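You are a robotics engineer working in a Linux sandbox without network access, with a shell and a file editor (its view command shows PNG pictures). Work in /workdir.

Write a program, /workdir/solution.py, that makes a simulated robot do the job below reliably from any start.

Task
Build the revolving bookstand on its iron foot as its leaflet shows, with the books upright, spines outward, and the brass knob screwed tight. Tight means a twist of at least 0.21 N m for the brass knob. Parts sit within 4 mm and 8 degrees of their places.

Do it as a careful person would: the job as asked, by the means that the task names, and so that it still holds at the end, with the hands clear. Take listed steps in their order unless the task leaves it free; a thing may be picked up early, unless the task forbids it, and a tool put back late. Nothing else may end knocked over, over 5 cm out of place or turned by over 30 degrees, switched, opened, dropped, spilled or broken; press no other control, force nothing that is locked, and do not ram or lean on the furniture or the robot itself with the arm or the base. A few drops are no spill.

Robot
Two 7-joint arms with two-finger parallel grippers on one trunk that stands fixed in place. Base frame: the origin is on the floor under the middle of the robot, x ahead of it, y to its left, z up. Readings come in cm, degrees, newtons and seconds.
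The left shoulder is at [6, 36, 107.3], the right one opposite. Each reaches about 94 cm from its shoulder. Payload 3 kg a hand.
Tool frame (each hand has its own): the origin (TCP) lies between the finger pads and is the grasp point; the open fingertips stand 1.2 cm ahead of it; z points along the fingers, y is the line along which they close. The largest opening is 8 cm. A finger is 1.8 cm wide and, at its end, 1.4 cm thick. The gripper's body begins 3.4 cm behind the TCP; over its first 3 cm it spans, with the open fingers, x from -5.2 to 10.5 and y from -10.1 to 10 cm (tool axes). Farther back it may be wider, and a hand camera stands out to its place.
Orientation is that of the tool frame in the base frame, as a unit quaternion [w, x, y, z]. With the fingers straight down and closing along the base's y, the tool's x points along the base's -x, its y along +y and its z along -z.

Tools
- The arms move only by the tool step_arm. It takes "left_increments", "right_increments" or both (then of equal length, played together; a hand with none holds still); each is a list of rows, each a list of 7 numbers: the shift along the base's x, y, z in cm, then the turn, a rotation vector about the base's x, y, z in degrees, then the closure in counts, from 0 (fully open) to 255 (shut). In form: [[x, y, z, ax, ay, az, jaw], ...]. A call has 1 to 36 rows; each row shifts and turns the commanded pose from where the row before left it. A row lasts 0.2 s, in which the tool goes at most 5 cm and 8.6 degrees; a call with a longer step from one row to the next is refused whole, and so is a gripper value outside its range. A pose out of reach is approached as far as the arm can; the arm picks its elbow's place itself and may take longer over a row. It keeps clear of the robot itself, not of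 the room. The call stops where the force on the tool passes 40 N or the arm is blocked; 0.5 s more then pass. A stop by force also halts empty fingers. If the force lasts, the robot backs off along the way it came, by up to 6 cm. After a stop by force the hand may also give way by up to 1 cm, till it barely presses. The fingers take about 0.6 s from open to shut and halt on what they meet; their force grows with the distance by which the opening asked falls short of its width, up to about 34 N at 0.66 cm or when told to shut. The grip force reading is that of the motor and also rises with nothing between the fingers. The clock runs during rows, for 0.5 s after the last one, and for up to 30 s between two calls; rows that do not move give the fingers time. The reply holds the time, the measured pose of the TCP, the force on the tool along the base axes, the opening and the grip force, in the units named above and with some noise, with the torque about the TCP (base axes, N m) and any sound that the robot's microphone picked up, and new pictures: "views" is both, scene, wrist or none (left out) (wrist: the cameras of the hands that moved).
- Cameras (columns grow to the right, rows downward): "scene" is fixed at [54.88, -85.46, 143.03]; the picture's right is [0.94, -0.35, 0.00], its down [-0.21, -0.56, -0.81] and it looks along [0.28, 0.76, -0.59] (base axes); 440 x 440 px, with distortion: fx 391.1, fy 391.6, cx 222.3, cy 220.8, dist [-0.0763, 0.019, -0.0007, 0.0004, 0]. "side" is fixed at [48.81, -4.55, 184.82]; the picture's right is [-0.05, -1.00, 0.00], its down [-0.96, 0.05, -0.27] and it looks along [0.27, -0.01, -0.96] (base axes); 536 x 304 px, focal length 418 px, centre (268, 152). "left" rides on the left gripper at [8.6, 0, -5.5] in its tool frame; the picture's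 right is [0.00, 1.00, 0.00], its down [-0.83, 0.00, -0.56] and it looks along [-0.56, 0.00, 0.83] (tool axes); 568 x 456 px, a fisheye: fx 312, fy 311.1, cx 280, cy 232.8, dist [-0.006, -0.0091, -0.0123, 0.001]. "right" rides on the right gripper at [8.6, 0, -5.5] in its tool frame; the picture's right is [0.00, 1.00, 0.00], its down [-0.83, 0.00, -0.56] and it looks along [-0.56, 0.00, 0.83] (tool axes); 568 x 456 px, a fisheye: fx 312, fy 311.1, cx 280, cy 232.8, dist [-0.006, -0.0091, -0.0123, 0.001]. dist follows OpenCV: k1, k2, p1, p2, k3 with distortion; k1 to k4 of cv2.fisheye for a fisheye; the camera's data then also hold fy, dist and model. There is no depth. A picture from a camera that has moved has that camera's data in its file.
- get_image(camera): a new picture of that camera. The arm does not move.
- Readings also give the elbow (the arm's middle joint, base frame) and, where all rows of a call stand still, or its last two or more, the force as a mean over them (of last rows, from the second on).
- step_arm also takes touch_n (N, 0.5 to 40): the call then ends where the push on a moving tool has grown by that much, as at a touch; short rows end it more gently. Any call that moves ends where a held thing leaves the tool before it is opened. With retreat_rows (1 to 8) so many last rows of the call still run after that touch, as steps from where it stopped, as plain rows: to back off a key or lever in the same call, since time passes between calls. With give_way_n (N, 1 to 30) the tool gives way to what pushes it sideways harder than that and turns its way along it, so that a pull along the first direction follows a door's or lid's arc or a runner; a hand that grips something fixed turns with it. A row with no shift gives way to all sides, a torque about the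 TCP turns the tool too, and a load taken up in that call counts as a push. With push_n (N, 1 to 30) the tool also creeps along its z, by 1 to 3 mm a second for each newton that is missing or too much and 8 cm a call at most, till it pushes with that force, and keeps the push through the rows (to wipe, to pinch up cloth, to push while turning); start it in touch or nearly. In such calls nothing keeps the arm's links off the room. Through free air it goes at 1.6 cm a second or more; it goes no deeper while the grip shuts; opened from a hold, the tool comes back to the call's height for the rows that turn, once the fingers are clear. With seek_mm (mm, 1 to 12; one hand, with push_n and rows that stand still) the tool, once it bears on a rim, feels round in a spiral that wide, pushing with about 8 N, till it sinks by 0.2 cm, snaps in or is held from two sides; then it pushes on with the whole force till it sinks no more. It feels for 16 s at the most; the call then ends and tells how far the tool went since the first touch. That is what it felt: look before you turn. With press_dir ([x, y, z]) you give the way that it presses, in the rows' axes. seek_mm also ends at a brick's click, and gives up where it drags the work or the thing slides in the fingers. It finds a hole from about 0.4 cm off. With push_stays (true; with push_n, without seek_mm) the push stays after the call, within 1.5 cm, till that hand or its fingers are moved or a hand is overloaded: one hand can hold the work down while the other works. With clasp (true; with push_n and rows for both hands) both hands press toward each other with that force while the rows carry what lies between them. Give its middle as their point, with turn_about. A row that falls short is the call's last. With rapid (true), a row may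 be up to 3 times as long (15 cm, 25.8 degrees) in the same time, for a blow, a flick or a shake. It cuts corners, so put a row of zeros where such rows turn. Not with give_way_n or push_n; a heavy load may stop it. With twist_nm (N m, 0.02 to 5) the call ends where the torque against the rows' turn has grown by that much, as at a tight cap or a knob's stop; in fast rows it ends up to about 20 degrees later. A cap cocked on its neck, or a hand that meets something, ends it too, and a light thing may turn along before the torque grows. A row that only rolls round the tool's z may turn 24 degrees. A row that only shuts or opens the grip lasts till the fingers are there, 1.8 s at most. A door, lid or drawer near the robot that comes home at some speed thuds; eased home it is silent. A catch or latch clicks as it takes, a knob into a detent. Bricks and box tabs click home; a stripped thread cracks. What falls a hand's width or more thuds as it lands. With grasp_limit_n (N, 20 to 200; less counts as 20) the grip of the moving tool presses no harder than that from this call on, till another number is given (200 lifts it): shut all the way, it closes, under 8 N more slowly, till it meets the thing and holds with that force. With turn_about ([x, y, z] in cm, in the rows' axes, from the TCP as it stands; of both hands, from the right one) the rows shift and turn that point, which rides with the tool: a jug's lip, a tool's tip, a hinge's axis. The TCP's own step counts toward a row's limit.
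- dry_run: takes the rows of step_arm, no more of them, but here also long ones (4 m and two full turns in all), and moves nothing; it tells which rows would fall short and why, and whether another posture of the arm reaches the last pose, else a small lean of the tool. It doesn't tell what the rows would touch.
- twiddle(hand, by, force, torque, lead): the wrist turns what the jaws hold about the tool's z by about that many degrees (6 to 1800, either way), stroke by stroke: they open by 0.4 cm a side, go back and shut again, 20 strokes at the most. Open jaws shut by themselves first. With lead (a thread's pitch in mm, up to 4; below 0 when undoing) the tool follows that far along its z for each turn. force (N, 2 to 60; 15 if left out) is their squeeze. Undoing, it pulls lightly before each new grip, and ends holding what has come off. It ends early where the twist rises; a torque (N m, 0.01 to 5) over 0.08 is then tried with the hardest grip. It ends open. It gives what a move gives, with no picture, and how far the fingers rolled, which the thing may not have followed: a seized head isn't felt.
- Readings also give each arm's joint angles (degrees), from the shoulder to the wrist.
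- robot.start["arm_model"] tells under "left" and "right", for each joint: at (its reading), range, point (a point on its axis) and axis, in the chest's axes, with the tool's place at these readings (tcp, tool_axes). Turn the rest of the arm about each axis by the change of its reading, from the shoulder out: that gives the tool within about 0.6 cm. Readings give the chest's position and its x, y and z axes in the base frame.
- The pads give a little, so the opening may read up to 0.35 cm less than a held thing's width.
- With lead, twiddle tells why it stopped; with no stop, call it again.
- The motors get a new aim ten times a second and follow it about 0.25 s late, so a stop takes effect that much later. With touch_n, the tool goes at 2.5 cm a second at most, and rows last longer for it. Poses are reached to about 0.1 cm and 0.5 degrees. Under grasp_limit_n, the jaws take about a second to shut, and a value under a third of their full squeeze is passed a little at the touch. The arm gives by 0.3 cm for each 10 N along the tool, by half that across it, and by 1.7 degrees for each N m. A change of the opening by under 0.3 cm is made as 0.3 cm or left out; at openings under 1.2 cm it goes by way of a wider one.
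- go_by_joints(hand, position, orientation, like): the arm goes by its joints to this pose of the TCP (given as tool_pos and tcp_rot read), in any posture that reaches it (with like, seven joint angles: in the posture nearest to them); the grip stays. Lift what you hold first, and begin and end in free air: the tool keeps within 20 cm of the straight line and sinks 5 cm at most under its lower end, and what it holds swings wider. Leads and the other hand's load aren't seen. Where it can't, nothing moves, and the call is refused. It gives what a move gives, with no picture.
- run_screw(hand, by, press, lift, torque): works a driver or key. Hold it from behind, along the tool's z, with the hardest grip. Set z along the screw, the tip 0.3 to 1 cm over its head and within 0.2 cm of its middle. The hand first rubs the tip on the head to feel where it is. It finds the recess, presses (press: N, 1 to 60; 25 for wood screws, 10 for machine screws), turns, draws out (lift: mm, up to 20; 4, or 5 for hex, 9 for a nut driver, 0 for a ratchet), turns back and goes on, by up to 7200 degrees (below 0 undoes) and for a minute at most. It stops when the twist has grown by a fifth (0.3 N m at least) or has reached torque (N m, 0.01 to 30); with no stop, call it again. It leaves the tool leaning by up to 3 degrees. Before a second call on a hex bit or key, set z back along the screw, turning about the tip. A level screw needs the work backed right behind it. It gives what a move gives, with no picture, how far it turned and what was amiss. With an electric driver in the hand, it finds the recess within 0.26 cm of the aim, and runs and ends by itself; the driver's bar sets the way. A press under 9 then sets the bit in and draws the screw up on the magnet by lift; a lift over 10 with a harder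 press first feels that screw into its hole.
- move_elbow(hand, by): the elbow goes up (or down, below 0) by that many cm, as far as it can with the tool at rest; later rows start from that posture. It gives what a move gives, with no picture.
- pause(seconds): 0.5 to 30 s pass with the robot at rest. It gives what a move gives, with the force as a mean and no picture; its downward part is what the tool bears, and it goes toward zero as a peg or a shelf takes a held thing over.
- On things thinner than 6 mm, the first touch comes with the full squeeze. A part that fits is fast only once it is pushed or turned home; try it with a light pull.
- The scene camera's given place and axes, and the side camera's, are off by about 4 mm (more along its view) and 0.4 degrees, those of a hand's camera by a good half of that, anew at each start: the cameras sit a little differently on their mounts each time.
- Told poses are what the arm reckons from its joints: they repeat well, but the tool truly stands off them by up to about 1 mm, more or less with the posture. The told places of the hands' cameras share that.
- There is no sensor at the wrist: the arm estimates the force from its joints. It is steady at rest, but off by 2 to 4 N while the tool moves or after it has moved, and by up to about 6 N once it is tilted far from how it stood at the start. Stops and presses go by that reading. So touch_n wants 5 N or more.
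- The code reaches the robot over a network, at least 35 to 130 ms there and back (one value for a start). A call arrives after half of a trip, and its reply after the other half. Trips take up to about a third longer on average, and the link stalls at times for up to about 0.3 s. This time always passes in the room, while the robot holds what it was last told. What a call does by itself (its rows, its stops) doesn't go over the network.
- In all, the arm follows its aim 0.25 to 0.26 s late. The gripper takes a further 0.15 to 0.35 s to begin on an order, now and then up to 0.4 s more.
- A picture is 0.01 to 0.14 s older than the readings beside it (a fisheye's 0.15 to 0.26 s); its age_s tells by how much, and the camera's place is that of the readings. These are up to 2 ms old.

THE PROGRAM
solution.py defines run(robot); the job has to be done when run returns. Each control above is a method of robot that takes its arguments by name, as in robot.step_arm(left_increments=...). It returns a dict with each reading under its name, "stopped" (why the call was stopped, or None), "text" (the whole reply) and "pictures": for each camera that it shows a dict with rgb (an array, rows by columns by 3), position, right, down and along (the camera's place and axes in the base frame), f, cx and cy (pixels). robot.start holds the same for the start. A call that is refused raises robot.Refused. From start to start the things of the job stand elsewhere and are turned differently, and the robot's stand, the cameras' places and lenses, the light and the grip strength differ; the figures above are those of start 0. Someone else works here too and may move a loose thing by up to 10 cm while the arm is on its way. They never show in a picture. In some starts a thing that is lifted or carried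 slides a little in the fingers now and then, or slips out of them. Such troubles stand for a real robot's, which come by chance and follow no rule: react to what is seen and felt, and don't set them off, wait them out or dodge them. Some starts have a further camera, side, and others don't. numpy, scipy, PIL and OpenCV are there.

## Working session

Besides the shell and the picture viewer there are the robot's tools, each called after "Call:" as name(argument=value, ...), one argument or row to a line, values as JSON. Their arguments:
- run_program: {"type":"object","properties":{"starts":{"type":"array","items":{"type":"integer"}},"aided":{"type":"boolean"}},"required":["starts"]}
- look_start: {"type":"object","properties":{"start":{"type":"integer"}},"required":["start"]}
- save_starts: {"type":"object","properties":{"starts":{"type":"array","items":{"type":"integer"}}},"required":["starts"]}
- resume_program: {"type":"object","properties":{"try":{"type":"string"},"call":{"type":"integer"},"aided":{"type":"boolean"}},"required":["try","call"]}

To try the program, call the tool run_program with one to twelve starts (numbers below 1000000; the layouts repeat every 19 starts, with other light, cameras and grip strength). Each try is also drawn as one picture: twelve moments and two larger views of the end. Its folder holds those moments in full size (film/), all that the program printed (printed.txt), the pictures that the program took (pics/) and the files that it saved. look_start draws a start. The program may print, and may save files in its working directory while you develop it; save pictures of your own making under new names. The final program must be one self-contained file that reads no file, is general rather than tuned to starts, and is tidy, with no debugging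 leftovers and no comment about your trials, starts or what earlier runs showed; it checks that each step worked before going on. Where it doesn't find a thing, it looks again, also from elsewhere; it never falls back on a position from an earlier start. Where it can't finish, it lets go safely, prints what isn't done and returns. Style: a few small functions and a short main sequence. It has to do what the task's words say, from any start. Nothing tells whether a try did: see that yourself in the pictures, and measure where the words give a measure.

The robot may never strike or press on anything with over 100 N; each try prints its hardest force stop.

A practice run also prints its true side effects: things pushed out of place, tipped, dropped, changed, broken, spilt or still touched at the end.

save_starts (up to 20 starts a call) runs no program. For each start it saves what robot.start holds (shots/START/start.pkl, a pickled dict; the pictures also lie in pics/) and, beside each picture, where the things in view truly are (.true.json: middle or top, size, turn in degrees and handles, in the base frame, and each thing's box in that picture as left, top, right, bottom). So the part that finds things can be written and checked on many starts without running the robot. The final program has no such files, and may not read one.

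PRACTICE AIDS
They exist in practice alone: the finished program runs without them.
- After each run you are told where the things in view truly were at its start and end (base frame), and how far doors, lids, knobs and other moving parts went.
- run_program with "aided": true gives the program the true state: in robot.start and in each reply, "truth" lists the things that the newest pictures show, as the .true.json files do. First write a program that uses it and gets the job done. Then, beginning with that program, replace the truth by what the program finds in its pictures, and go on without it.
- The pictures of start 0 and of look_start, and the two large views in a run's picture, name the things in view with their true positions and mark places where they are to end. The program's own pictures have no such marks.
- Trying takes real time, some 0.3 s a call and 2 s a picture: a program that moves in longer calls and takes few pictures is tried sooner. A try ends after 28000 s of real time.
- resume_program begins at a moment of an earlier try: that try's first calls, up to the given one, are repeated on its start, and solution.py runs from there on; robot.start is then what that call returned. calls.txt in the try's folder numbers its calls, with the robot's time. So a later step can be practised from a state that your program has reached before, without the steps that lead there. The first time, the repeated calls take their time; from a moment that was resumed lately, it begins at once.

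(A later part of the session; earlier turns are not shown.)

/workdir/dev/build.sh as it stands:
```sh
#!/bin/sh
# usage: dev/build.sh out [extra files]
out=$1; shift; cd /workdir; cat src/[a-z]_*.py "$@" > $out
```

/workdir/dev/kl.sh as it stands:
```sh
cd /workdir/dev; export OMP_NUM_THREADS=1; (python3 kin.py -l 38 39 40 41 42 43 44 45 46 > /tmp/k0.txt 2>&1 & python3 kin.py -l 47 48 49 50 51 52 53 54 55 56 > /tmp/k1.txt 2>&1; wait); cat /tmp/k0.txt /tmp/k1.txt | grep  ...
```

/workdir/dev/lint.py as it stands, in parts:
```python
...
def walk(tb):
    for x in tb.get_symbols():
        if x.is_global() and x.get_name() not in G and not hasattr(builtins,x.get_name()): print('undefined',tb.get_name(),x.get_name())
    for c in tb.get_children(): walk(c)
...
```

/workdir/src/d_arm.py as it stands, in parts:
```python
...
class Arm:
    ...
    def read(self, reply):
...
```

```bash
cd /workdir; cat > /tmp/astdiff.py <<'E'
import ast,glob,difflib,sys
def load(d): 
    t=ast.parse(''.join(open(f).read() for f in sorted(glob.glob(d+'/[a-z]_*.py'))))
    for n in ast.walk(t):
        if isinstance(n,(ast.FunctionDef,ast.ClassDef,ast.Module)) and n.body and isinstance(n.body[0],ast.Expr) and isinstance(getattr(n.body[0],'value',None),ast.Constant):
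            n.body=n.body[1:] or [ast.Pass()]
    return ast.unparse(t).splitlines()
a,b=load(sys.argv[1]),load('src')
for l in difflib.unified_diff(a,b,lineterm='',n=0):
    if not l.startswith('@@'): print(l[:260])
E
python3 /tmp/astdiff.py /tmp/src_pre | head -120
```

```text
--- 
+++ 
+    finger = ((0.75, 0.2, (0.9, 0.75, 1.02)), (1.4, -1.4, (1, 0.8, 0.6)), (1.75, -2.7, (1.1, 0.95, 0.7)))
-        for out, z, half in ((0.75, 0.2, (0.9, 0.75, 1.02)), (1.4, -1.4, (1, 0.8, 0.6)), (1.75, -2.7, (1.1, 0.95, 0.7))):
+        for out, z, half in finger:
-            if shown.any() and length(np.cross(unit(points[shown] - eye), part.middle() - eye)).min() < part.shape.radius + 2:
+            aside = length(np.cross(unit(points[shown] - eye), part.middle() - eye))
+            if (aside < part.shape.radius + 2).any():
-            slopes, slots = (np.c_[normals, np.radians(np.cross(points - pose[:3, 3], normals))], 6 * index + np.arange(6))
+            slopes = np.c_[normals, np.radians(np.cross(points - pose[:3, 3], normals))]
+            slots = 6 * index + np.arange(6)
-            seen.append((index, view, carry_points(back, points[shown]), tangents[shown] @ back[:3, :3].T, weights[shown]))
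+            points, tangents = (carry_points(back, points[shown]), tangents[shown] @ back[:3, :3].T)
+            seen.append((index, view, points, tangents, weights[shown]))
-        return self.shoulder - 6 * UP + np.stack([wrist + side * axle - back * forearm for side in (-8, 0, 8) for back in (0, 8)], -2)
+        points = [wrist + side * axle - back * forearm for side in (-8, 0, 8) for back in (0, 8)]
+        return self.shoulder - 6 * UP + np.stack(points, -2)
-            poses[:, :2, 3] -= unit(wrist[:, :2]) * np.maximum(length(wrist) + 0.35 - self.UPPER - self.FORE, 0)[:, None]
+            excess = np.maximum(length(wrist) + 0.35 - self.UPPER - self.FORE, 0)
+            poses[:, :2, 3] -= unit(wrist[:, :2]) * excess[:, None]
-        rolled, middle = np.degrees(np.arctan2(y, x)) + self.sign * np.array([self.posture(pose)[2], np.mean(self.roll_range)])
+        rolls = np.array([self.posture(pose)[2], np.mean(self.roll_range)])
+        rolled, middle = np.degrees(np.arctan2(y, x)) + self.sign * rolls
-    coarse, steepest = (min(55 / shape.radius, 20), (45 if kind in ('shelf', 'top', 'foot') else 91) + 30 * (not shape.period))
+    coarse = min(55 / shape.radius, 20)
+    steepest = (45 if kind in ('shelf', 'top', 'foot') else 91) + 30 * (not shape.period)
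-            doubt += max(twin.support - 0.15, 0) + 0.3 * (gap > 0.6 or z.min() < TABLE - 0.5 or x.max() > TABLE_BACK + 1)
+            misplaced = gap > 0.6 or z.min() < TABLE - 0.5 or x.max() > TABLE_BACK + 1
+            doubt += max(twin.support - 0.15, 0) + 0.3 * misplaced
-            self.consider([self.refine(Part(kind, part.pose)) for part in weak[:self.missing(kind) + 2]], self.found, SURE)
+            refined = [self.refine(Part(kind, part.pose)) for part in weak[:self.missing(kind) + 2]]
+            self.consider(refined, self.found, SURE)
-    return np.float32(np.vstack([box_points(*box, spacing) for box, spacing in zip(boxes, [0.9, 1, 0.9, 2, 2] + [0.6] * 6)]))
+    spacings = [0.9, 1, 0.9, 2, 2] + [0.6] * 6
+    return np.float32(np.vstack([box_points(*box, spacing) for box, spacing in zip(boxes, spacings)]))
-        for yaw, lean, slant in itertools.product((0, 180)[:1 + (kind == 'book' or hold.point[0] > 0)], hold.leans, hold.slants):
+        yaws = (0, 180) if kind == 'book' or hold.point[0] > 0 else (0,)
+        for yaw, lean, slant in itertools.product(yaws, hold.leans, hold.slants):
-        heights = np.max([heights_of(part.shape, tuple(part.pose.flat)) for part in [*parts, Part('table', np.eye(4))]], 0)
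+        parts = [*parts, Part('table', np.eye(4))]
+        heights = np.max([heights_of(part.shape, tuple(part.pose.flat)) for part in parts], 0)
-            costs[these] += np.where(goal.relief.clearance(shift(*goal.entry) @ hands[these], hand_cloud(width)) > 0.5, 0, np.inf)
+            room = goal.relief.clearance(shift(*goal.entry) @ hands[these], hand_cloud(width))
+            costs[these] += np.where(room > 0.5, 0, np.inf)
-    costs = rate(arms, goal._replace(poses=poses.reshape(-1, 4, 4)), grasps, wanted).reshape(len(arms), *poses.shape[:2], len(grasps.poses))
+    costs = rate(arms, goal._replace(poses=poses.reshape(-1, 4, 4)), grasps, wanted)
+    costs = costs.reshape(len(arms), *poses.shape[:2], len(grasps.poses))
-    return options(arms, kind, Goal(poses, UP, relief), grasps._replace(poses=grasps.approaches, widths=grasps.spreads), wanted)
+    approaches = grasps._replace(poses=grasps.approaches, widths=grasps.spreads)
+    return options(arms, kind, Goal(poses, UP, relief), approaches, wanted)
-    leaving, variants = map(np.hstack, zip(*(options(arms, part.kind, goal, grasps, wanted) for goal in goals + stations)))
+    rated = [options(arms, part.kind, goal, grasps, wanted) for goal in goals + stations]
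+    leaving, variants = map(np.hstack, zip(*rated))
-    return Plan(costs.min(), part, arms[arm], *(column[grasp] for column in grasps[:4]), pose @ turns[variants[arm, target, grasp]], goal)
+    pose = pose @ turns[variants[arm, target, grasp]]
+    return Plan(costs.min(), part, arms[arm], *(column[grasp] for column in grasps[:4]), pose, goal)
-    spots = carry_points(part.pose, np.maximum(np.abs(part.shape.inner) - (0.8, 0.8, 0), 0) * np.sign(part.shape.inner))[:, :2]
+    inner = np.maximum(np.abs(part.shape.inner) - (0.8, 0.8, 0), 0) * np.sign(part.shape.inner)
+    spots = carry_points(part.pose, inner)[:, :2]
-    moves = [(way * span, yaw) for way in ways for span in (3, 6, 9, 13) for yaw in ((0, -45, 45) if part.shape.period else (0,))]
+    yaws = (0, -45, 45) if part.shape.period else (0,)
+    moves = [(way * span, yaw) for way in ways for span in (3, 6, 9, 13) for yaw in yaws]
-    free = np.r_[True, (gaps[:, 1:].min(1) > min(gaps[0, 0], 0) - 0.1) & (gaps[:, 4:].min(1) > -0.2) & (middles[1:, 0] > min(61, middles[0, 0]))]
+    clear = (gaps[:, 1:].min(1) > min(gaps[0, 0], 0) - 0.1) & (gaps[:, 4:].min(1) > -0.2)
+    free = np.r_[True, clear & (middles[1:, 0] > min(61, middles[0, 0]))]
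-    worth = np.where(free, 0.2 * np.minimum(room, 11) - 0.3 * np.maximum(middles[:, 0] - 78, 0) - 0.06 * length(middles - middles[0]), -np.inf)
+    worth = 0.2 * np.minimum(room, 11) - 0.3 * np.maximum(middles[:, 0] - 78, 0) - 0.06 * length(middles - middles[0])
+    worth[~free] = -np.inf
-    worth[free] += np.log1p(200 * np.exp(-costs / 2).sum((0, 2))) * (relief.clearance(ends[free], part.shape.sparse) > -0.2)
+    in_the_open = relief.clearance(ends[free], part.shape.sparse) > -0.2
+    worth[free] += np.log1p(200 * np.exp(-costs / 2).sum((0, 2))) * in_the_open
-        poses = arm.drawn_in(np.vstack([start[None]] + [arm.between(one, other, 1.2) for one, other in zip(path, path[1:])]))
+        legs = [arm.between(one, other, 1.2) for one, other in zip(path, path[1:])]
+        poses = arm.drawn_in(np.vstack([start[None], *legs]))
-            shelf.pose = nudged(landmark.pose, step_between(landmark.pose, found.pose) * (1, 1, 0, 0, 0, 1)) @ inverse(landmark.pose) @ shelf.pose
+            moved = nudged(landmark.pose, step_between(landmark.pose, found.pose) * (1, 1, 0, 0, 0, 1))
+            shelf.pose = moved @ inverse(landmark.pose) @ shelf.pose
+    def in_doubt(self, part):
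+        if part.kind in FIXTURES:
+            return False
+        faint = part.support < (LIKELY if part.kind == 'post' else SURE)
+        return faint or tilt_of(part.pose) > 6 or (part in self.riders() and part.kind != 'foot')
+
-            doubtful = [part for part in self.parts if part.kind not in FIXTURES and part not in placed and (part.support < (LIKELY if part.kind == 'post' else SURE) or tilt_of(part.pose) > 6 or (part in self.riders() and part.kind != 'foot')) and all((length
+            doubtful = [part for part in self.parts if part not in placed and self.in_doubt(part) and all((length(part.middle() - spot) > 3 for spot in examined))][:2]
-    arm.go(nudged(arm.aim, np.r_[LIFT * (arm.load.pose[:3, 2] if tilt_of(arm.load.pose) < 15 else UP), 0, 0, 0]), stride=1)
+    way_up = arm.load.pose[:3, 2] if tilt_of(arm.load.pose) < 15 else UP
+    arm.go(shift(*LIFT * way_up) @ arm.aim, stride=1)
-    way = seat @ np.array([corner @ shift(x, y, place.entry[2]) @ turn(z=yaw) for x, y, yaw in WAY_IN]) @ inverse(corner)
+    way = np.array([shift(x, y, place.entry[2]) @ turn(z=yaw) for x, y, yaw in WAY_IN])
+    way = seat @ corner @ way @ inverse(corner)
-    arm.move(axis @ np.array([turn(z=-angle) for angle in np.linspace(29, 290, 10)]) @ inverse(axis) @ arm.aim, push_n=4, twist_nm=0.3)
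+    stroke = np.array([turn(z=-angle) for angle in np.linspace(29, 290, 10)])
+    arm.move(axis @ stroke @ inverse(axis) @ arm.aim, push_n=4, twist_nm=0.3)
-        sites = sites[np.where((sites @ place.pose)[:, 1, 0] > 0, *(serves(arm, sites, place, reserves) for arm in bench.arms))]
+        on_the_left = (sites @ place.pose)[:, 1, 0] > 0
+        sites = sites[np.where(on_the_left, *(serves(arm, sites, place, reserves) for arm in bench.arms))]
-    poses = np.vstack([stances[:0]] + [shift(*spot) @ stances for spot in free_spots(bench, part, [*room_for(site, places), *kept_free], foci)])
+    spots = free_spots(bench, part, [*room_for(site, places), *kept_free], foci)
+    poses = np.vstack([stances[:0]] + [shift(*spot) @ stances for spot in spots])
-    costs = 0.15 * length(poses[:, :2, 3] - foci[0]) + 4 * (bench.relief([part], 2.75).clearance(poses, shape.sparse) < -3)
+    crowded = bench.relief([part], 2.75).clearance(poses, shape.sparse) < -3
+    costs = 0.15 * length(poses[:, :2, 3] - foci[0]) + 4 * crowded
-            pose, barred = (pose @ STICKING_OUT, [arm for arm in bench.arms if not serves(arm, base.pose[None], place, 0.4)])
+            pose = pose @ STICKING_OUT
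+            barred = [arm for arm in bench.arms if not serves(arm, base.pose[None], place, 0.4)]
-    nearest = min(hands @ arm.hold, key=lambda pose: length(step_between(part.pose, pose) / (1, 1, 1, 9, 9, 9)), default=arm.source)
+    nearest = min(hands @ arm.hold, default=arm.source, key=lambda pose: length(step_between(part.pose, pose) / (1, 1, 1, 9, 9, 9)))
```

```bash
cd /workdir; cat src/i_hands.py; sleep 420; cat /tmp/kl.out | head -20
```

```text
# ---------------------------------------------------------------- handling

TAKEN = (0.1, 0.03, 0.003, 0.3, 1, 0.5)
HELD = (0.02, 0.03, 0.003, 0.3, 1, 0.5)
SWUNG = (0.3, 0.05, 0.3, 2, 5, 2)
ROCKING = (0.1, 0.1, 0.1, 3, 3, 2)
SLIDES = np.array([shift(z=-down) for down in (0, *np.arange(0.2, 2.1, 0.1))])

# A shelf that is pushed askew has to be let back at this stride: if it drops, it throws the posts out.
EASY = 0.1

# A book's front corner goes past its neighbour's spine first, and then keeps close to it to miss the post.
WAY_IN = [(4.8, -0.4, 13), (3, -0.4, 13), (3, 0.05, 13), (2.9, 0.2, 0), (2.3, 0.2, 0), (1.2, 0, 0), (0, 0, 0)]


def pick(bench, plan):
    """Take hold of the part, after a last look. Tells whether all was still as the plan had it."""
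    arm, part, before, colour = plan.arm, plan.part, plan.part.pose, plan.part.colour
    lift = lifts(part.pose @ plan.approach[None], plan.spread, bench.relief([part]))[0]
    arm.grip(plan.spread + GAP)
    bench.travel(arm, shift(z=lift) @ part.pose @ plan.approach @ BACKED)
    view = bench.confirm(arm, part)
    if part.kind == "book":
        read_book(part, [view], bench.parts)
        name_colours(bench.all("book"))
    hand = shift(z=lift) @ part.pose @ plan.approach
    as_planned = bench.surveyed and part.colour == colour and part.is_at(before, 1, 10)
    if not as_planned or lifts(hand[None], plan.spread, bench.relief([part], 0)) > 0.2:
        return False
    arm.move(hand @ BACKED, hand, touch_n=8)
    if length(arm.pose[:3, 3] - hand[:3, 3]) > 0.45:
        raise Trouble(f"the fingers met something on their way to the {part}")
    arm.grip(0)
    if not -0.5 < arm.opening - plan.width < 0.3:
        bench.ghosts.append(Part(part.kind, part.pose))
        raise Trouble(f"the fingers missed the {part}")
    part.pose = part.pose @ plan.approach @ inverse(plan.grasp)
    look_at_grip(bench, arm, part)
    arm.load, arm.hold, arm.source = part, inverse(arm.pose) @ part.pose, part.pose
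    return True


def drag(bench, plan):
    """Press the fingertips lightly on a part that is hemmed in, and slide it along."""
    arm, part, before = plan.arm, plan.part, plan.part.pose
    arm.grip(TIPS)
    bench.travel(arm, part.pose @ plan.touch @ BACKED)
    bench.confirm(arm, part)
    if part.is_at(before, 0.7, 7):
        hands = part.pose @ plan.poses @ plan.touch
        arm.go(hands[0] @ BACKED, shift(z=0.4) @ hands[0], touch_n=8)
        arm.move(shift(z=-0.3) @ hands[0], stride=EASY, touch_n=6)
        hands = shift(z=min(arm.pose[2, 3] - hands[0, 2, 3] - 0.08, 0.2)) @ hands
        arm.move(hands[0], stride=EASY)
        arm.go(hands, stride=0.4, pace=3, touch_n=12)
        arm.move(shift(z=0.8) @ arm.aim, stride=EASY)
        arm.go(arm.aim @ BACKED, stride=0.8)
        part.pose, bench.surveyed = part.pose @ plan.poses[-1], False


def look_at_grip(bench, arm, part):
    """Find out how the fingers have taken the part, which they have drawn to their middle."""
    hold = inverse(arm.pose) @ part.pose
    hold[1, 3] -= carry_points(inverse(arm.pose), part.middle()[None])[0, 1]
    guesses = [arm.pose @ shift(x, y) @ hold for x in (0, -0.15, 0.15, -0.3, 0.3, -0.5, 0.5) for y in (0, -0.12, 0.12)]
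    refit(part, guesses, [arm.view()], bench.parts, TAKEN, arm.pose)


def look_at_load(bench, arm):
    """Find out how the load sits in the fingers: it may have slid, and swung as it did."""
    view, part, swung = arm.view(), arm.load, arm.load.twin()
    refit(part, SLIDES @ part.pose, [view], bench.parts, HELD, arm.pose, 0.1)
    if part.support < 0.55:
        guesses = np.vstack([SLIDES[::2] @ arm.pose @ shift(x) @ turn(y=swing) @ arm.hold
                             for x in (0, -0.3, 0.3) for swing in (0, -6, 6)])
        refit(swung, guesses, [view], [other for other in bench.parts if other is not part], SWUNG, arm.pose)
        if swung.support > part.support + 0.1:
            part.pose, part.support = swung.pose, swung.support
    arm.hold = inverse(arm.pose) @ part.pose
    return view


def carry(bench, arm, pose):
    """Lift the load clear, and take it to the pose. If it slides in the fingers, it touches down too early."""
    way_up = arm.load.pose[:3, 2] if tilt_of(arm.load.pose) < 15 else UP
    arm.go(shift(*LIFT * way_up) @ arm.aim, stride=1)
    look_at_load(bench, arm)
    hand = pose @ inverse(arm.hold)
    try:
        bench.travel(arm, hand)
    except Blocked:
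        arm.move(shift(z=0.6) @ arm.aim, stride=EASY)
        look_at_load(bench, arm)
        if length((hand @ arm.hold - pose)[:3, 3]) < 0.5 or length((hand - arm.pose)[:2, 3]) > 1:
            raise
        arm.go(pose @ inverse(arm.hold), touch_n=8)


def release(arm, gap=GAP):
    """Open the fingers a little and back off."""
    width, arm.load = arm.opening, None
    arm.grip(width + gap)
    arm.go(arm.aim @ BACKED, stride=1.5)


def set_down(bench, arm, pose):
    """Lower the load, which hangs just above the pose, till it rests, and let go."""
    part = arm.load
    look_at_load(bench, arm)
    hand = pose @ inverse(arm.hold)
    hand = shift(z=min(lifts(hand[None], round(arm.opening, 1), bench.relief([part], 0))[0], 1.4)) @ hand
    arm.move(shift(z=0.4) @ hand, touch_n=8)
    arm.move(shift(z=-0.1) @ hand, stride=0.3, touch_n=8)
    release(arm)
    part.pose = pose
    bench.confirm(arm, part)


def steer(arm, pose):
    """Bring the load's lower end to the pose, as closely as the sticking joints allow."""
    arm.aim = arm.pose
    arm.move(pose @ inverse(arm.hold), touch_n=8)
    for _ in range(3):
        error = (pose - arm.load.pose)[:2, 3]
        if length(error) > 0.03 and not arm.stopped:
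            arm.move(shift(*0.6 * error) @ arm.aim)


def sight(bench, arm, base):
    """Look at the load and at what it goes on in one picture, so that the camera's errors cancel."""
    view = look_at_load(bench, arm)
    if arm.load.support < POSSIBLE:
        raise Trouble(f"the {arm.load} has shifted in the fingers")
    if base.kind == "shelf" and bench.follow_stand([view]) < SURE:
        if bench.follow_stand([view], bench.landmark().pose @ turn(z=-12) @ spins(3, 25)) < LIKELY:
            raise Trouble("the stand isn't where it was")


def height_over(bench, arm, base, seat):
    """How far the load stands above its seat. The shelf rocks if the load bears on it."""
    rocked, view = Part(base.kind, base.pose), arm.view()
    if arm.load.kind in ("divider", "post"):
        fit([rocked], [view], [part for part in bench.parts if part is not base], ROCKING)
    return (inverse(rocked.pose @ seat) @ arm.load.pose)[2, 3], view


def insert(bench, arm, place, seat):
    """Lower the load into its seat, which is given in the frame of the part below. After a miss, look
    again and try a little to the side. A divider that tips the shelf has met the outer end of its slot.
    A load that twice meets the rim at the same wrong height is nearer to the camera than was thought, or farther."""
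    part, base = arm.load, bench.base(place)
    sight(bench, arm, base)
    arm.go(base.pose @ seat @ shift(z=place.entry[2] - 0.4) @ inverse(arm.hold), touch_n=8)
    height, inward = np.inf, np.zeros(2)
    for offset in np.r_[SPIRAL[:1], SPIRAL[:11]] * (0.04 if part.kind in ("divider", "post") else 0.1):
        sight(bench, arm, base)
        if part.kind == "top":
            arm.move(base.pose @ seat @ shift(z=place.depth + 0.5) @ inverse(arm.hold), touch_n=6)
        steer(arm, shift(*offset + inward) @ base.pose @ seat @ shift(z=place.depth + 0.15))
        home, before = shift(z=-place.depth - 0.05) @ arm.aim, height
        for stride in (0.2, EASY):
            arm.move(home, stride=stride, touch_n=6)
            height, view = height_over(bench, arm, base, seat)
            if height < 0.3 or (part.kind == "knob" and height < place.depth - 0.2):
                return
            if height > place.depth - 0.25:
                break
        if part.kind == "divider":
            inward += unit((base.pose - part.pose)[:2, 3]) * (0.08 if height < 0.7 else -0.4 * length(inward))
        if abs(height - before) < 0.1 and 0.2 < abs(height - place.depth) < 0.45 and part.kind != "top":
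            ray = part.pose[:3, 3] - view.eye
            part.pose = shift(*ray / ray[2] * (place.depth - height)) @ part.pose
            arm.hold = inverse(arm.pose) @ part.pose
        arm.move(shift(z=(base.pose @ seat)[2, 3] + place.depth + 0.5 - part.pose[2, 3]) @ arm.aim, stride=EASY)
    raise Trouble(f"the {part} doesn't go into its place")


def slide_in(bench, arm, place, seat):
    """Slide the held book into its bay as far as there is room for the fingers."""
    shelf, corner = bench.one("shelf"), shift(-2.73, 1.48)
    way = np.array([shift(x, y, place.entry[2]) @ turn(z=yaw) for x, y, yaw in WAY_IN])
    way = seat @ corner @ way @ inverse(corner)
    for _ in range(3):
        sight(bench, arm, shelf)
        steer(arm, shelf.pose @ way[0])
        hands = shelf.pose @ way @ inverse(arm.hold)
        if arm.move(hands[1:], stride=0.3, pace=2.5, touch_n=8):
            return arm.move(shift(z=0.12 - place.entry[2]) @ hands[-1], stride=EASY)
        arm.move(hands[0], stride=EASY, pace=1)
    raise Trouble(f"the {arm.load} doesn't go into its bay")


def push_home(bench, book, place):
    """Push a book that sticks out of its bay in by the spine, with the fingers shut."""
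    shelf = bench.one("shelf")
    out = (inverse(shelf.pose @ place.pose) @ book.pose)[0, 3]
    for lean in (15, 10, 5):
        tip = hand_pose(3.68 + lean / 60, 0, 5.5, 180, lean)
        hands = shelf.pose @ place.pose @ np.array([shift(x) @ tip for x in (0, out + 0.9)])
        arms = [arm for arm in bench.arms if arm.reaches(hands, 0.5).all()]
        if arms:
            break
    else:
        raise Trouble(f"the {book} is out of reach")
    arm = min(arms, key=lambda arm: length(arm.aim[:3, 3] - hands[0, :3, 3]))
    arm.grip(TIPS)
    bench.travel(arm, shelf.pose @ place.pose @ shift(out + 0.9) @ tip)
    arm.move(shelf.pose @ place.pose @ tip, stride=0.25, touch_n=12)
    arm.move(nudged(arm.aim, np.r_[0.6 * (shelf.pose @ place.pose)[:3, 0], 0, 0, 0]), stride=EASY)
    arm.go(*(shelf.pose @ place.pose @ shift(out + 0.9, 0, lift) @ tip for lift in (0, 4)), stride=1.5)
    bench.check(arm, book, place)


def steady_stand(bench, arm):
    """Put a fingertip against the top plate's edge, near a corner, so that the stand can't turn with the knob."""
    hands = bench.one("top").pose @ QUARTERS @ shift(-7.7, -6, 0.6) @ turn(z=20) @ hand_pose(-1.5, -4.5, 0, 0, 45)
    hand = hands[np.argmin(arm.sign * hands[:, 1, 2])]
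    arm.grip(8)
    bench.travel(arm, hand @ shift(z=-10), alone=False)
    arm.go(hand @ shift(z=-1.5), touch_n=7)
    arm.move(hand, stride=0.2, touch_n=7)


def start_thread(bench, arm, place):
    """Put the held knob on the stud and give it most of a turn. If it has slid in the fingers, they then
    go round its drum anew."""
    knob, shelf = arm.load, bench.one("shelf")
    hands = shelf.pose @ place.pose @ shift(*place.entry) @ spins(15) @ inverse(arm.hold)
    wound = max(hands, key=lambda hand: arm.coordinates(hand)[5] + 999 * arm.reaches(hand))
    carry(bench, arm, wound @ arm.hold)
    insert(bench, arm, place, place.pose @ turn(z=yaw_of(inverse(shelf.pose) @ knob.pose)))
    axis = shift(*(arm.aim @ (arm.hold[:, 3] * (1, 0, 1, 1)))[:3])
    stroke = np.array([turn(z=-angle) for angle in np.linspace(29, 290, 10)])
    arm.move(axis @ stroke @ inverse(axis) @ arm.aim, push_n=4, twist_nm=0.3)
    arm.load, anew = None, hand_pose(*axis[:2, 3], knob.pose[2, 3] + 1.6, yaw_of(arm.pose @ FINGERS_DOWN))
    if length((anew - arm.pose)[:2, 3]) > 0.3 or arm.pose[2, 3] > anew[2, 3] + 0.3 or tilt_of(arm.pose) < 177:
        arm.grip(3 + GAP)
        arm.go(anew, touch_n=8)


def screw_on(bench, arm, place):
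    """Start the held knob on its thread, unless it is on it already, and run it down till it is tight."""
    knob, shelf, helper = arm.load, bench.one("shelf"), next(other for other in bench.arms if other is not arm)
    if not knob.is_at(shelf.pose @ place.pose, 0.6, 8):
        start_thread(bench, arm, place)
    arm.load = None
    steady_stand(bench, helper)
    for _ in range(4):
        arm.read(bench.robot.twiddle(hand=arm.side, by=1080, lead=1.25, torque=0.28))
        bench.tight = "rose to the torque" in (arm.stopped or "")
        if bench.tight:
            break
    arm.aim, knob.pose = arm.pose, shelf.pose @ place.pose
    release(arm)
    helper.go(helper.aim @ shift(z=-10), stride=1)
    bench.surveyed = False
```

```bash
cd /workdir; cat dev/ck.py; echo ------; cat dev/st.py; echo ------; cat dev/log.py | head -70; echo -----; cat dev/t5.py; ls keep/066_start116 | head; tail -5 keep/066_start116/calls.txt | cut -c1-200; cat /tmp/kl.out | head -20
```

```text
"""ck.py < lines: name shelfx shelfy yaw | 4 posts x y | books x y yaw ..."""
import sys,numpy as np
from fin import rot
for l in sys.stdin:
    a,p,b=l.split('|'); n,*a=a.split(); a=np.array(a,float); P=np.array(p.split(),float).reshape(-1,2); B=np.array(b.split(),float).reshape(-1,3)
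    c=(a[:2]+P.sum(0))/(1+len(P)); y=a[2]; y+=np.mean([(np.degrees(np.arctan2(*(q-c)[::-1]))-y)%90-45 for q in P]); e=[]
    for x in B:
        k=round((x[2]-90-y)/90); an=y+90*k; u,w=rot(-an)@(x[:2]-c); e.append((k%4,u-4.45,w+(1.08 if w>-2.6 else 4.2),x[2]-90-an))
    print(n,' '.join('b%d%+.2f%+.2f%+.0f'%x for x in e),'max %.2f'%max(np.hypot(x[1],x[2]) for x in e))
------
"""attempt heights per part: st.py RUN"""
import sys,glob,re
for d in sorted(glob.glob(f'/workdir/runs/{sys.argv[1]}*')):
    out=[]
    for l in open(d+'/log.txt'):
        m=re.search(r'follow (\w)\w+ (?:(\w)\w+ )?(\w+) (PLACE|ASIDE)',l)
        if m: out.append(' '+m[1].upper()+(m[2].upper() if m[2] else m[3][:2])+('~' if m[4]=='ASIDE' else ''))
        m=re.search(r'height_over ([-.\d]+)',l)
        if m and float(m[1])>.29: out.append('(%.1f)'%float(m[1]))
        if 'TOUCH' in l and out and re.match(r' [LR][RGBY]',[o for o in out if o[0]==' '][-1]): out.append('!')
        if 'MISSED' in l: out.append('<%s missed %s>'%(l.split()[1],l.split('MISSED')[1].split('[')[0].strip()))
        if 'DRAG' in l: out.append(' DRAG')
        if 'TROUBLE' in l: out.append('<%s %s>'%(l.split()[1],l.split('TROUBLE')[1].strip()[:46]))
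        if 'heard' in l: out.append('<%s %s>'%(l.split()[1],l.split('heard:')[1].split('[')[0].strip()))
        m=re.search(r'recognise (\d+) views',l)
        if m: out.append(' v'+m[1])
        if 'END' in l or 'Error' in l: out.append(' '+l.strip())
    print(d.split('/')[-1][4:],''.join(out)[:1400])
------


# ======== DEV LOGGING ========
import pickle as _pk, traceback as _tb, time as _time, sys as _sys
np.set_printoptions(precision=2, suppress=True, linewidth=200)
_L = open("log.txt", "w"); _S = {"t": 0, "call": 0, "pic": 0, "depth": 0, "bench": None, "snaps": [], "truth": []}
def _log(*a):
    _L.write("%4.0f c%d %s%s\n" % (_S["t"], _S["call"], " " * _S["depth"], " ".join(map(str, a)))); _L.flush()
def _pp(p):
    return "[%.2f %.2f %.2f y%.1f t%.1f]" % (*p[:3, 3], yaw_of(p) if p[2, 2] > -.5 else yaw_of(p @ FINGERS_DOWN), min(tilt_of(p), 180 - tilt_of(p)))
def _snap(tag, view=None):
    b = _S["bench"]
    _S["snaps"].append(dict(tag=tag, call=_S["call"], pic=_S["pic"], t=_S["t"], parts=[(q.kind, q.pose, q.colour, q.support, q.misfits.copy()) for q in b.parts], truth=_S["truth"],
        arms={a.side: dict(mount=a.mount, pose=a.pose, opening=a.opening, hold=a.hold, load=b.parts.index(a.load) if a.load in b.parts else None) for a in b.arms}))
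class _Robot:
    def __init__(s, r):
        s.r, s.Refused, s.start = r, r.Refused, dict(r.start)
        if "_ARM_MODEL" in globals(): s.start.setdefault("arm_model", _ARM_MODEL)
    def __getattr__(s, name):
        def call(**k):
            rep = getattr(s.r, name)(**k); _S["call"] += 1
            if _S["call"] > globals().get("_MAX_CALLS", 1500): raise _Stop()
            _S["t"] = rep.get("time", _S["t"]) or _S["t"]
            if rep.get("truth"):
                _S["truth"] = rep["truth"]; _S.setdefault("truths", []).append((_S["call"], rep["truth"]))
            if name == "get_image":
                _S["pic"] += 1; _S.setdefault("pics", []).append(dict(call=_S["call"], side=k["camera"], hand={a.side: (a.pose, a.opening) for a in _S["bench"].arms}[k["camera"]]))
            elif name == "step_arm":
                side = "left" if "left_increments" in k else "right"
                heard = [l for l in rep["text"].split("\n") if "heard" in l]
                heard += [l[l.index("row"):] for l in rep["text"].split("\n") if "out of reach" in l]
                J = rep[side + "_joint angles"]; _S.setdefault("joints", []).append((_S["call"], side, J, rep[side + "_tool_pos"]))
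                if rep["stopped"] or heard or _S.get("verbose"): _log("  *", side[0], len(k[side + "_increments"]), (rep["stopped"] or "").split("; the commanded")[0].replace("the force on the tool changed by as much as was asked","TOUCH").replace("stopped in ",""), *heard, rep[side + "_tool_pos"], "F", rep[side + "_ft_force"], "o", rep[side + "_opening"])
            else:
                (name == "go_by_joints" and not rep["stopped"] and not _S.setdefault("joints", []).append((_S["call"], k["hand"], rep[k["hand"] + "_joint angles"], rep[k["hand"] + "_tool_pos"]))) or _log("  *", name, k, rep["stopped"], [l for l in rep["text"].split("\n") if "heard" in l or "roll" in l])
            return rep
        return call
def _wrap(owner, name, before=None, after=None):
    f = getattr(owner, name) if owner else globals()[name]
    def g(*a, **k):
        if before: _log(name, before(*a, **k))
        _S["depth"] += 1
        try: r = f(*a, **k)
        except Trouble as e:
            if before and not getattr(e, "logged", 0): e.logged = 1; _log("!!", name, e)
            raise
        finally: _S["depth"] -= 1
        if after: _log(" ->", name, after(r, *a, **k)); _snap(name)
        return r
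    setattr(owner, name, g) if owner else globals().__setitem__(name, g)
def _truth(q, back=0):
    T = _S["truth"] + [x for c, t in _S.get("truths", []) if back and c > _S["call"] - back for x in t]
    c = [x for x in T if q.kind in x["name"]]
    if not c: return ""
    x = min(c, key=lambda x: length(q.middle() - x["centre"])); d = q.middle() - x["centre"]
    return "T%s" % d if length(d) < 3 else ""
def _desc(q, back=0): return "%s %s s%.2f/%.0f %s" % (q, _pp(q.pose), q.support, q.seen, _truth(q, back))
def _hold(arm):
    if not arm.load: return ""
    return "dhold %s" % np.round(np.r_[(arm.hold - _S["hold0"])[:3, 3], step_between(_S["hold0"], arm.hold)[3:]], 2)
def _rel(bench, arm, base):
    places = [p for p in PLACES if p.kind == arm.load.kind]
    r = min((inverse(base.pose @ p.pose) @ arm.load.pose for p in places), key=lambda r: length(r[:2, 3]))
    return "rel %s" % _pp(r)
def _pick_after(r, bench, plan):
    _S["hold0"] = plan.arm.hold
    return "%s o%.2f %s" % (r, plan.arm.opening, _pp(plan.arm.pose))
_wrap(None, "follow", lambda b, p: "%s %s %s cost %.1f %s -> %s" % (p.arm.side, p.part, "PLACE" if p.goal.place else "ASIDE", p.cost, _pp(p.part.pose), _pp(p.pose)))
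_wrap(None, "drag", lambda b, p: "DRAG %s %s %s -> %s touch %s" % (p.arm.side, p.part, _pp(p.part.pose), _pp(p.part.pose @ p.poses[-1]), _pp(p.part.pose @ p.touch)))
_wrap(None, "pick", lambda b, p: "w%.1f s%.1f g%s" % (p.width, p.spread, p.grasp[:3, 3]), _pick_after)
-----
_MAX_TROUBLES = 14
_MAX_CALLS = 2000
calls.txt
film
film.png
log.txt
pics
printed.txt
solution.py
state.pkl
728 1535.4 s step_arm
729 1535.5 s get_image
730 1538.5 s step_arm
731 1538.5 s get_image
732 1543.8 s step_arm
```

```bash
cd /workdir; for i in $(seq 1 50); do pgrep -f kin.py >/dev/null || break; sleep 10; done; cat /tmp/kl.out | head -24; grep -c Done /tmp/k0.txt /tmp/k1.txt
```

```text
38 cpu 48 carried 268 site [68.5 -0. ] 51 Rb~ Rfoo~ Lshe Rb~ Rb~(15) DD Rp Rp Rp(15) Rp Lb~ Lb Rb Lb Lb Rb Rb Rb~ Rb Rb Rtop(15) Rkno
39 cpu 63 carried 290 site [69. -2.] 57 Rb~ Rb~ Rkno~(15) Rfoo~(15) Lshe(15) Rb~ Rb~(15) DD Rp Rp Rp(15) Rp Lb~ Lb Lb Lb Lb Rb Rb Rb Rb~ Rb Rtop Rkno
40 cpu 54 carried 270 site [68. -4.] 146 Rb~ Lb~ Rfoo~ Lshe(15) Rb~(15) Rb~(15) DD Rp Rp Rp Rp(15) Rb Rb Lb Lb Lb Lb Rb Rb~(30) Rb Rtop Rkno
41 cpu 51 carried 268 site [69. -2.] 147 Rb~ Rb~ Rfoo~(15) Lshe Rb~ Rb~(15) DD Rp Rp Rp(15) Rp Rb Rb Lb Lb Lb Lb Rb Rb Rtop(15) Rkno
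42 cpu 59 carried 281 site [68.5 -3. ] 152 Rb~ Lb~ Rb~ Rfoo~ Lshe(15) Rb~(15) Rb~(15) DD Rp Rp Rp(15) Rp Rb Rb Lb Lb Lb Lb~ Lb Rb Rb Rtop Rkno
43 cpu 60 carried 270 site [69. -2.] 147 Rb~ Rb~ Lb~ Rfoo~(15) Lshe Rb~(15) Lb~(15) DD Rp Rp Rp(15) Rp Rb Rb Lb Lb Lb Lb Rb Rb Rtop Rkno
44 cpu 49 carried 287 site [69. -2.] -33 Rb~ Rfoo~ Lshe Lb~ Rb~(30) Rb~(30) Lb~(15) DD Rp Rp Rp(15) Rp Lb Lb Rb Rb~ Rb Rb Rb~(15) Rb Lb Lb Rtop Rkno
45 cpu 54 carried 275 site [68. -4.] -114 Rb~ Rb~ Rfoo~(30) Lshe(15) Rb~ Rb~(15) DD Rp Rp Rp(15) Rp Rb Rb~ Rb Rb Rb Lb Lb Lb Lb Rtop Rkno
46 cpu 51 carried 286 site [69. -2.] 57 Rb~ Rfoo~(15) Lshe Lb~ Rb~ Rb~(30) DD Rp Rp Rp(15) Rp Lb Lb Lb Lb Rb Rb~ Rb Rb Rb Rtop(15) Rkno~(15) Rkno
47 cpu 55 carried 283 site [68.5  2. ] -132 Lb~ Rfoo~ Rb~ Lshe Lb~ Rb~ Lb~(30) DD Rp Rp Rp(15) Rp Rb Rb Rb Rb Lb~ Lb Lb Lb Lb Rtop(15) Rkno
48 cpu 68 carried 309 site [68.5 -3. ] 56 Lb~ Rb~ Lkno~(15) Rfoo~(30) Lshe Lb~ Rb~ Rb~(15) DD Rp Rp Rp(15) Rp Lb Lb~ Lb Lb Lb Rb Rb Rb Rb Rtop Lkno
49 cpu 66 carried 281 site [68.5 -3. ] 57 Rb~ Rb~ Lkno~ Rfoo~(30) Lshe Lb~ Lb~(30) DD Rp Rp Rp(15) Rp Lb Lb Lb Lb Rb Rb Rb Rb~ Rb Rtop(15) Lkno
50 cpu 72 carried 297 site [69. -2.] -121 Lb~ Rb~ Rfoo~(30) Lshe Lkno~(15) Rb~ Lb~ Lb~(15) DD Rp Rp Rp(15) Rp Rb Rb Rb Rb Lb Lb Lb Lb Rtop(15) Lkno
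51 cpu 55 carried 282 site [69. -2.] 57 Rb~ Rb~ Rfoo~(15) Lshe Lb~ Lb~ Rb~(15) DD Rp Rp Rp(15) Rp Lb Lb Lb Lb Rb Rb Rb Rb Rtop Rkno
52 cpu 52 carried 274 site [69. -2.] 57 Rb~ Rb~(60) Rfoo~ Lshe Lb~ Lb~(30) DD Rp Rp Rp(15) Rp Lb Lb Lb Lb Rb Rb Rb Rb Rtop(15) Rkno
53 cpu 68 carried 280 site [68.5 -3. ] 56 Rb~ Lb~ Rb~(30) Rb~ Rfoo~ Lshe Rb~ Rb~(15) DD Rp Rp Rp(15) Rp Lb Lb Lb Lb Rb Rb Rb Rb Rtop(15) Lkno
54 cpu 54 carried 304 site [69. -2.] 57 Rfoo~(30) Lshe Rb~(15) Rb~ DD Rp Rp Rp(15) Rp Lb Lb~ Lb Lb Lb~ Lb Rb Lb~ Rb Lb~ Rb Rb~ Rb Rtop(15) Rkno
55 cpu 52 carried 283 site [68.5  3. ] 46 Lb~ Rb~ Rfoo~ Lshe Rb~(30) Rb~(30) DD Rp Rp Rp(15) Rp Lb Lb~ Lb Lb~ Lb Lb Rb Rb Lb~(30) Rb Rb Rtop(15) Rkno
56 cpu 43 carried 269 site [69. -2.] 57 Rb~ Rfoo~ Lshe Lb~ Lb~ Rb~(15) DD Rp Rp Rp(15) Rp Rb Lb Lb Lb Rb Rb Rb Rb Rtop Rkno
/tmp/k0.txt:9
/tmp/k1.txt:10
```

```bash
cd /workdir; sh dev/build.sh solution.py; python3 dev/lint.py solution.py; rm -rf /tmp/src_68; cp -r src /tmp/src_68; wc solution.py; pgrep -f python | head; free -m
```

```text
long [] lines 2069
unused ['__str__']
longest [(36, 'fit'), (35, 'advance'), (29, 'rate'), (28, 'insert'), (26, 'recognise'), (25, 'plan_move')]
  2069  12942 104950 solution.py
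2062
               total        used        free      shared  buff/cache   available
Mem:            3984         398        3415          13         431        3585
Swap:              0           0           0
```

Call:
run_program(
  starts=[117,118,119,120,121],
)

```text
start 117: the program ran to its end; ended at 1419 s after 693 calls; force stops 0; side effects: none; picture: runs/068_start117/film.png
truly, at the start (base frame, cm): iron foot middle [82.9, -1.7, 77.4], turned 5.0 degrees; turning shelf middle [81.0, 15.0, 81.6], turned -88.0 degrees; divider panel middle [73.5, 29.5, 79.8], turned -90.0 degrees; divider panel middle [77.8, 29.5, 79.8], turned -90.0 degrees; divider panel middle [82.1, 29.5, 79.8], turned -90.0 degrees; divider panel middle [86.4, 29.5, 79.8], turned -90.0 degrees; corner post middle [73.5, -42.0, 80.1], turned -90.0 degrees; corner post middle [77.8, -42.0, 80.1], turned -90.0 degrees; corner post middle [82.1, -42.0, 80.1], turned -90.0 degrees; corner post middle [86.4, -42.0, 80.1], turned -90.0 degrees; red miniature book middle [60.0, 10.8, 78.7], turned 162.0 degrees; red miniature book middle [70.1, -29.0, 78.7], turned -180.0 degrees; blue miniature book middle [65.8, -19.3, 78.7], turned 8.0 degrees; blue miniature book middle [66.0, 11.2, 78.7], turned -8.0 degrees; yellow miniature book middle [61.5, 0.5, 78.7], turned -22.0 degrees; yellow miniature book middle [60.2, -32.8, 78.7], turned -14.0 degrees
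truly, at the end (base frame, cm): iron foot middle [69.0, -2.0, 77.4], turned 153.0 degrees; turning shelf middle [68.9, -2.0, 83.6], turned -36.0 degrees; divider panel middle [64.7, -0.3, 82.0], turned -37.0 degrees; divider panel middle [73.2, -3.8, 82.0], turned -36.0 degrees; divider panel middle [67.2, -6.2, 82.0], turned -126.0 degrees; divider panel middle [70.7, 2.2, 82.0], turned 54.0 degrees; corner post middle [70.3, -11.3, 82.1], turned 65.0 degrees; corner post middle [59.6, -3.4, 82.1], turned 179.0 degrees; corner post middle [67.5, 7.2, 82.1], turned 145.0 degrees; corner post middle [78.1, -0.6, 82.1], turned -6.0 degrees; red miniature book middle [66.0, 1.5, 82.1], turned -125.0 degrees; red miniature book middle [67.9, 4.1, 82.1], turned -127.0 degrees; blue miniature book middle [62.9, -3.0, 82.1], turned -36.0 degrees; blue miniature book middle [65.5, -5.0, 82.1], turned -36.0 degrees; yellow miniature book middle [71.8, -5.4, 82.1], turned 56.0 degrees; yellow miniature book middle [70.0, -8.1, 82.1], turned 54.0 degrees
Done.

start 118: the program ran to its end; ended at 1902 s after 923 calls; force stops 0; side effects: none; picture: runs/068_start118/film.png
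truly, at the start (base frame, cm): iron foot middle [78.0, -12.6, 77.4], turned -91.0 degrees; turning shelf middle [82.0, 8.8, 81.6], turned -89.0 degrees; divider panel middle [74.8, 23.4, 79.8], turned -91.0 degrees; divider panel middle [79.1, 23.3, 79.8], turned -91.0 degrees; divider panel middle [83.4, 23.2, 79.8], turned -91.0 degrees; divider panel middle [87.7, 23.2, 79.8], turned -91.0 degrees; corner post middle [73.3, -48.1, 80.1], turned -91.0 degrees; corner post middle [77.6, -48.1, 80.1], turned -91.0 degrees; corner post middle [81.9, -48.2, 80.1], turned -91.0 degrees; corner post middle [86.2, -48.3, 80.1], turned -91.0 degrees; red miniature book middle [61.8, 6.4, 78.7], turned 118.0 degrees; red miniature book middle [61.8, -46.8, 78.7], turned -95.0 degrees; blue miniature book middle [64.6, -27.9, 78.7], turned 88.0 degrees; blue miniature book middle [65.5, -10.8, 78.7], turned -25.0 degrees; yellow miniature book middle [72.3, -2.0, 78.7], turned -99.0 degrees; yellow miniature book middle [68.8, -44.4, 78.7], turned -18.0 degrees
truly, at the end (base frame, cm): iron foot middle [68.5, -2.8, 77.4], turned -18.0 degrees; turning shelf middle [68.5, -2.8, 83.6], turned -36.0 degrees; divider panel middle [72.7, -4.6, 82.0], turned 144.0 degrees; divider panel middle [64.2, -1.1, 82.0], turned -36.0 degrees; divider panel middle [66.7, -7.1, 82.0], turned 54.0 degrees; divider panel middle [70.2, 1.4, 82.0], turned 54.0 degrees; corner post middle [69.9, -12.1, 82.1], turned -6.0 degrees; corner post middle [59.2, -4.3, 82.1], turned 23.0 degrees; corner post middle [67.1, 6.4, 82.1], turned -172.0 degrees; corner post middle [77.7, -1.4, 82.1], turned -141.0 degrees; red miniature book middle [67.5, 3.1, 82.1], turned -127.0 degrees; red miniature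 book middle [65.5, 0.4, 82.1], turned -127.0 degrees; blue miniature book middle [65.1, -5.9, 82.1], turned -36.0 degrees; blue miniature book middle [62.6, -4.0, 82.1], turned -37.0 degrees; yellow miniature book middle [69.5, -9.0, 82.1], turned 54.0 degrees; yellow miniature book middle [71.5, -6.3, 82.1], turned 54.0 degrees
the green book slipped out of the fingers
the divider slipped out of the fingers
the top slipped out of the fingers
the knob has shifted in the fingers
Done.

start 119: the program ran to its end; ended at 1780 s after 863 calls; force stops 0; side effects: none; picture: runs/068_start119/film.png
truly, at the start (base frame, cm): iron foot middle [81.6, -3.9, 77.4], turned -172.0 degrees; turning shelf middle [81.5, 13.8, 81.6], turned -88.0 degrees; divider panel middle [74.0, 28.4, 79.8], turned -90.0 degrees; divider panel middle [78.3, 28.4, 79.8], turned -90.0 degrees; divider panel middle [82.6, 28.3, 79.8], turned -90.0 degrees; divider panel middle [86.9, 28.3, 79.8], turned -90.0 degrees; corner post middle [73.7, -43.1, 80.1], turned -90.0 degrees; corner post middle [78.0, -43.1, 80.1], turned -90.0 degrees; corner post middle [82.3, -43.2, 80.1], turned -90.0 degrees; corner post middle [86.6, -43.2, 80.1], turned -90.0 degrees; red miniature book middle [64.0, 8.2, 78.7], turned 99.0 degrees; red miniature book middle [63.7, -33.6, 78.7], turned -90.0 degrees; blue miniature book middle [63.8, -21.6, 78.7], turned -90.0 degrees; blue miniature book middle [60.3, 0.9, 78.7], turned 89.0 degrees; yellow miniature book middle [65.7, -6.3, 78.7], turned -69.0 degrees; yellow miniature book middle [60.3, -39.4, 78.7], turned -116.0 degrees
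truly, at the end (base frame, cm): iron foot middle [69.0, -2.1, 77.4], turned 142.0 degrees; turning shelf middle [69.0, -2.1, 83.6], turned -128.0 degrees; divider panel middle [70.8, 2.0, 82.0], turned -128.0 degrees; divider panel middle [64.8, -0.2, 82.0], turned 142.0 degrees; divider panel middle [67.1, -6.3, 82.0], turned -128.0 degrees; divider panel middle [73.2, -4.0, 82.0], turned -38.0 degrees; corner post middle [70.1, -11.4, 82.1], turned -103.0 degrees; corner post middle [59.7, -3.2, 82.1], turned -172.0 degrees; corner post middle [67.8, 7.1, 82.1], turned -108.0 degrees; corner post middle [78.2, -1.0, 82.1], turned -4.0 degrees; red miniature book middle [66.2, 1.5, 82.1], turned -129.0 degrees; red miniature book middle [68.2, 3.9, 82.1], turned -128.0 degrees; blue miniature book middle [62.8, -3.0, 82.1], turned -38.0 degrees; blue miniature book middle [65.5, -5.1, 82.1], turned -38.0 degrees; yellow miniature book middle [71.8, -5.7, 82.1], turned 53.0 degrees; yellow miniature book middle [69.9, -8.1, 82.1], turned 53.0 degrees
the divider slipped out of the fingers
the divider slipped out of the fingers
the right hand didn't get through (stopped in row 4 (right hand): the held thing left the tool; the commanded pose is now the measured one)
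Done.

start 120: the program ran to its end; ended at 1641 s after 756 calls; force stops 0; side effects: none; picture: runs/068_start120/film.png
truly, at the start (base frame, cm): iron foot middle [76.3, 0.6, 77.4], turned 55.0 degrees; turning shelf middle [82.5, 19.5, 81.6], turned -88.0 degrees; divider panel middle [75.1, 34.1, 79.8], turned -90.0 degrees; divider panel middle [79.4, 34.0, 79.8], turned -90.0 degrees; divider panel middle [83.7, 34.0, 79.8], turned -90.0 degrees; divider panel middle [88.0, 34.0, 79.8], turned -90.0 degrees; corner post middle [74.6, -37.4, 80.1], turned -90.0 degrees; corner post middle [78.9, -37.5, 80.1], turned -90.0 degrees; corner post middle [83.2, -37.5, 80.1], turned -90.0 degrees; corner post middle [87.5, -37.5, 80.1], turned -90.0 degrees; red miniature book middle [60.2, 3.1, 78.7], turned 37.0 degrees; red miniature book middle [64.7, -27.9, 78.7], turned -90.0 degrees; blue miniature book middle [60.7, -15.0, 78.7], turned -16.0 degrees; blue miniature book middle [67.4, 31.2, 78.7], turned 133.0 degrees; yellow miniature book middle [60.4, 17.2, 78.7], turned -56.0 degrees; yellow miniature book middle [64.5, -36.8, 78.7], turned -157.0 degrees
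truly, at the end (base frame, cm): iron foot middle [68.5, 0.9, 77.4], turned 153.0 degrees; turning shelf middle [68.5, 0.8, 83.6], turned 143.0 degrees; divider panel middle [64.3, 2.6, 82.0], turned 143.0 degrees; divider panel middle [72.7, -1.0, 82.0], turned -37.0 degrees; divider panel middle [66.7, -3.4, 82.0], turned -127.0 degrees; divider panel middle [70.3, 5.0, 82.0], turned 53.0 degrees; corner post middle [69.8, -8.4, 82.1], turned 67.0 degrees; corner post middle [59.3, -0.4, 82.1], turned -7.0 degrees; corner post middle [67.2, 10.0, 82.1], turned 22.0 degrees; corner post middle [77.8, 2.1, 82.1], turned -52.0 degrees; red miniature book middle [69.5, -5.1, 82.1], turned 53.0 degrees; red miniature book middle [71.4, -2.6, 82.1], turned 54.0 degrees; blue miniature book middle [74.5, 1.7, 82.1], turned 143.0 degrees; blue miniature book middle [72.0, 3.7, 82.1], turned 143.0 degrees; yellow miniature book middle [67.5, 6.8, 82.1], turned -127.0 degrees; yellow miniature book middle [65.6, 4.2, 82.1], turned -126.0 degrees
the yellow book slipped out of the fingers
Done.

start 121: the program ran to its end; ended at 1969 s after 887 calls; force stops 0; side effects: none; picture: runs/068_start121/film.png
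truly, at the start (base frame, cm): iron foot middle [85.6, -7.8, 77.4], turned -5.0 degrees; turning shelf middle [84.3, 9.2, 81.6], turned 87.0 degrees; divider panel middle [73.5, 29.5, 79.8], turned -90.0 degrees; divider panel middle [77.8, 29.5, 79.8], turned -90.0 degrees; divider panel middle [82.1, 29.5, 79.8], turned -90.0 degrees; divider panel middle [86.4, 29.5, 79.8], turned -90.0 degrees; corner post middle [73.5, -42.0, 80.1], turned -90.0 degrees; corner post middle [77.8, -42.0, 80.1], turned -90.0 degrees; corner post middle [82.1, -42.0, 80.1], turned -90.0 degrees; corner post middle [86.4, -42.0, 80.1], turned -90.0 degrees; red miniature book middle [61.9, -8.8, 78.7], turned 39.0 degrees; red miniature book middle [60.0, -32.2, 78.7], turned 79.0 degrees; blue miniature book middle [71.5, -20.5, 78.7], turned 6.0 degrees; blue miniature book middle [66.4, 2.6, 78.7], turned -98.0 degrees; yellow miniature book middle [60.8, 10.0, 78.7], turned 136.0 degrees; yellow miniature book middle [80.3, -19.3, 78.7], turned 161.0 degrees
truly, at the end (base frame, cm): iron foot middle [68.0, -4.1, 77.4], turned -59.0 degrees; turning shelf middle [68.0, -4.1, 83.6], turned 151.0 degrees; divider panel middle [72.5, -5.3, 82.0], turned -28.0 degrees; divider panel middle [63.6, -3.0, 82.0], turned 152.0 degrees; divider panel middle [66.9, -8.6, 82.0], turned -118.0 degrees; divider panel middle [69.2, 0.3, 82.0], turned 62.0 degrees; corner post middle [70.6, -13.1, 82.1], turned -129.0 degrees; corner post middle [59.1, -6.8, 82.1], turned -131.0 degrees; corner post middle [65.4, 4.8, 82.1], turned -85.0 degrees; corner post middle [76.9, -1.5, 82.1], turned 0.0 degrees; red miniature book middle [65.1, -7.6, 82.1], turned -28.0 degrees; red miniature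 book middle [62.2, -6.1, 82.1], turned -28.0 degrees; blue miniature book middle [69.9, -10.0, 82.1], turned 63.0 degrees; blue miniature book middle [71.4, -7.0, 82.1], turned 62.0 degrees; yellow miniature book middle [74.0, -2.2, 82.1], turned 152.0 degrees; yellow miniature book middle [71.0, -0.7, 82.1], turned 152.0 degrees
the blue book slipped out of the fingers
the post slipped out of the fingers
the post isn't where it was expected
no way to take the post to its place
Done.
```

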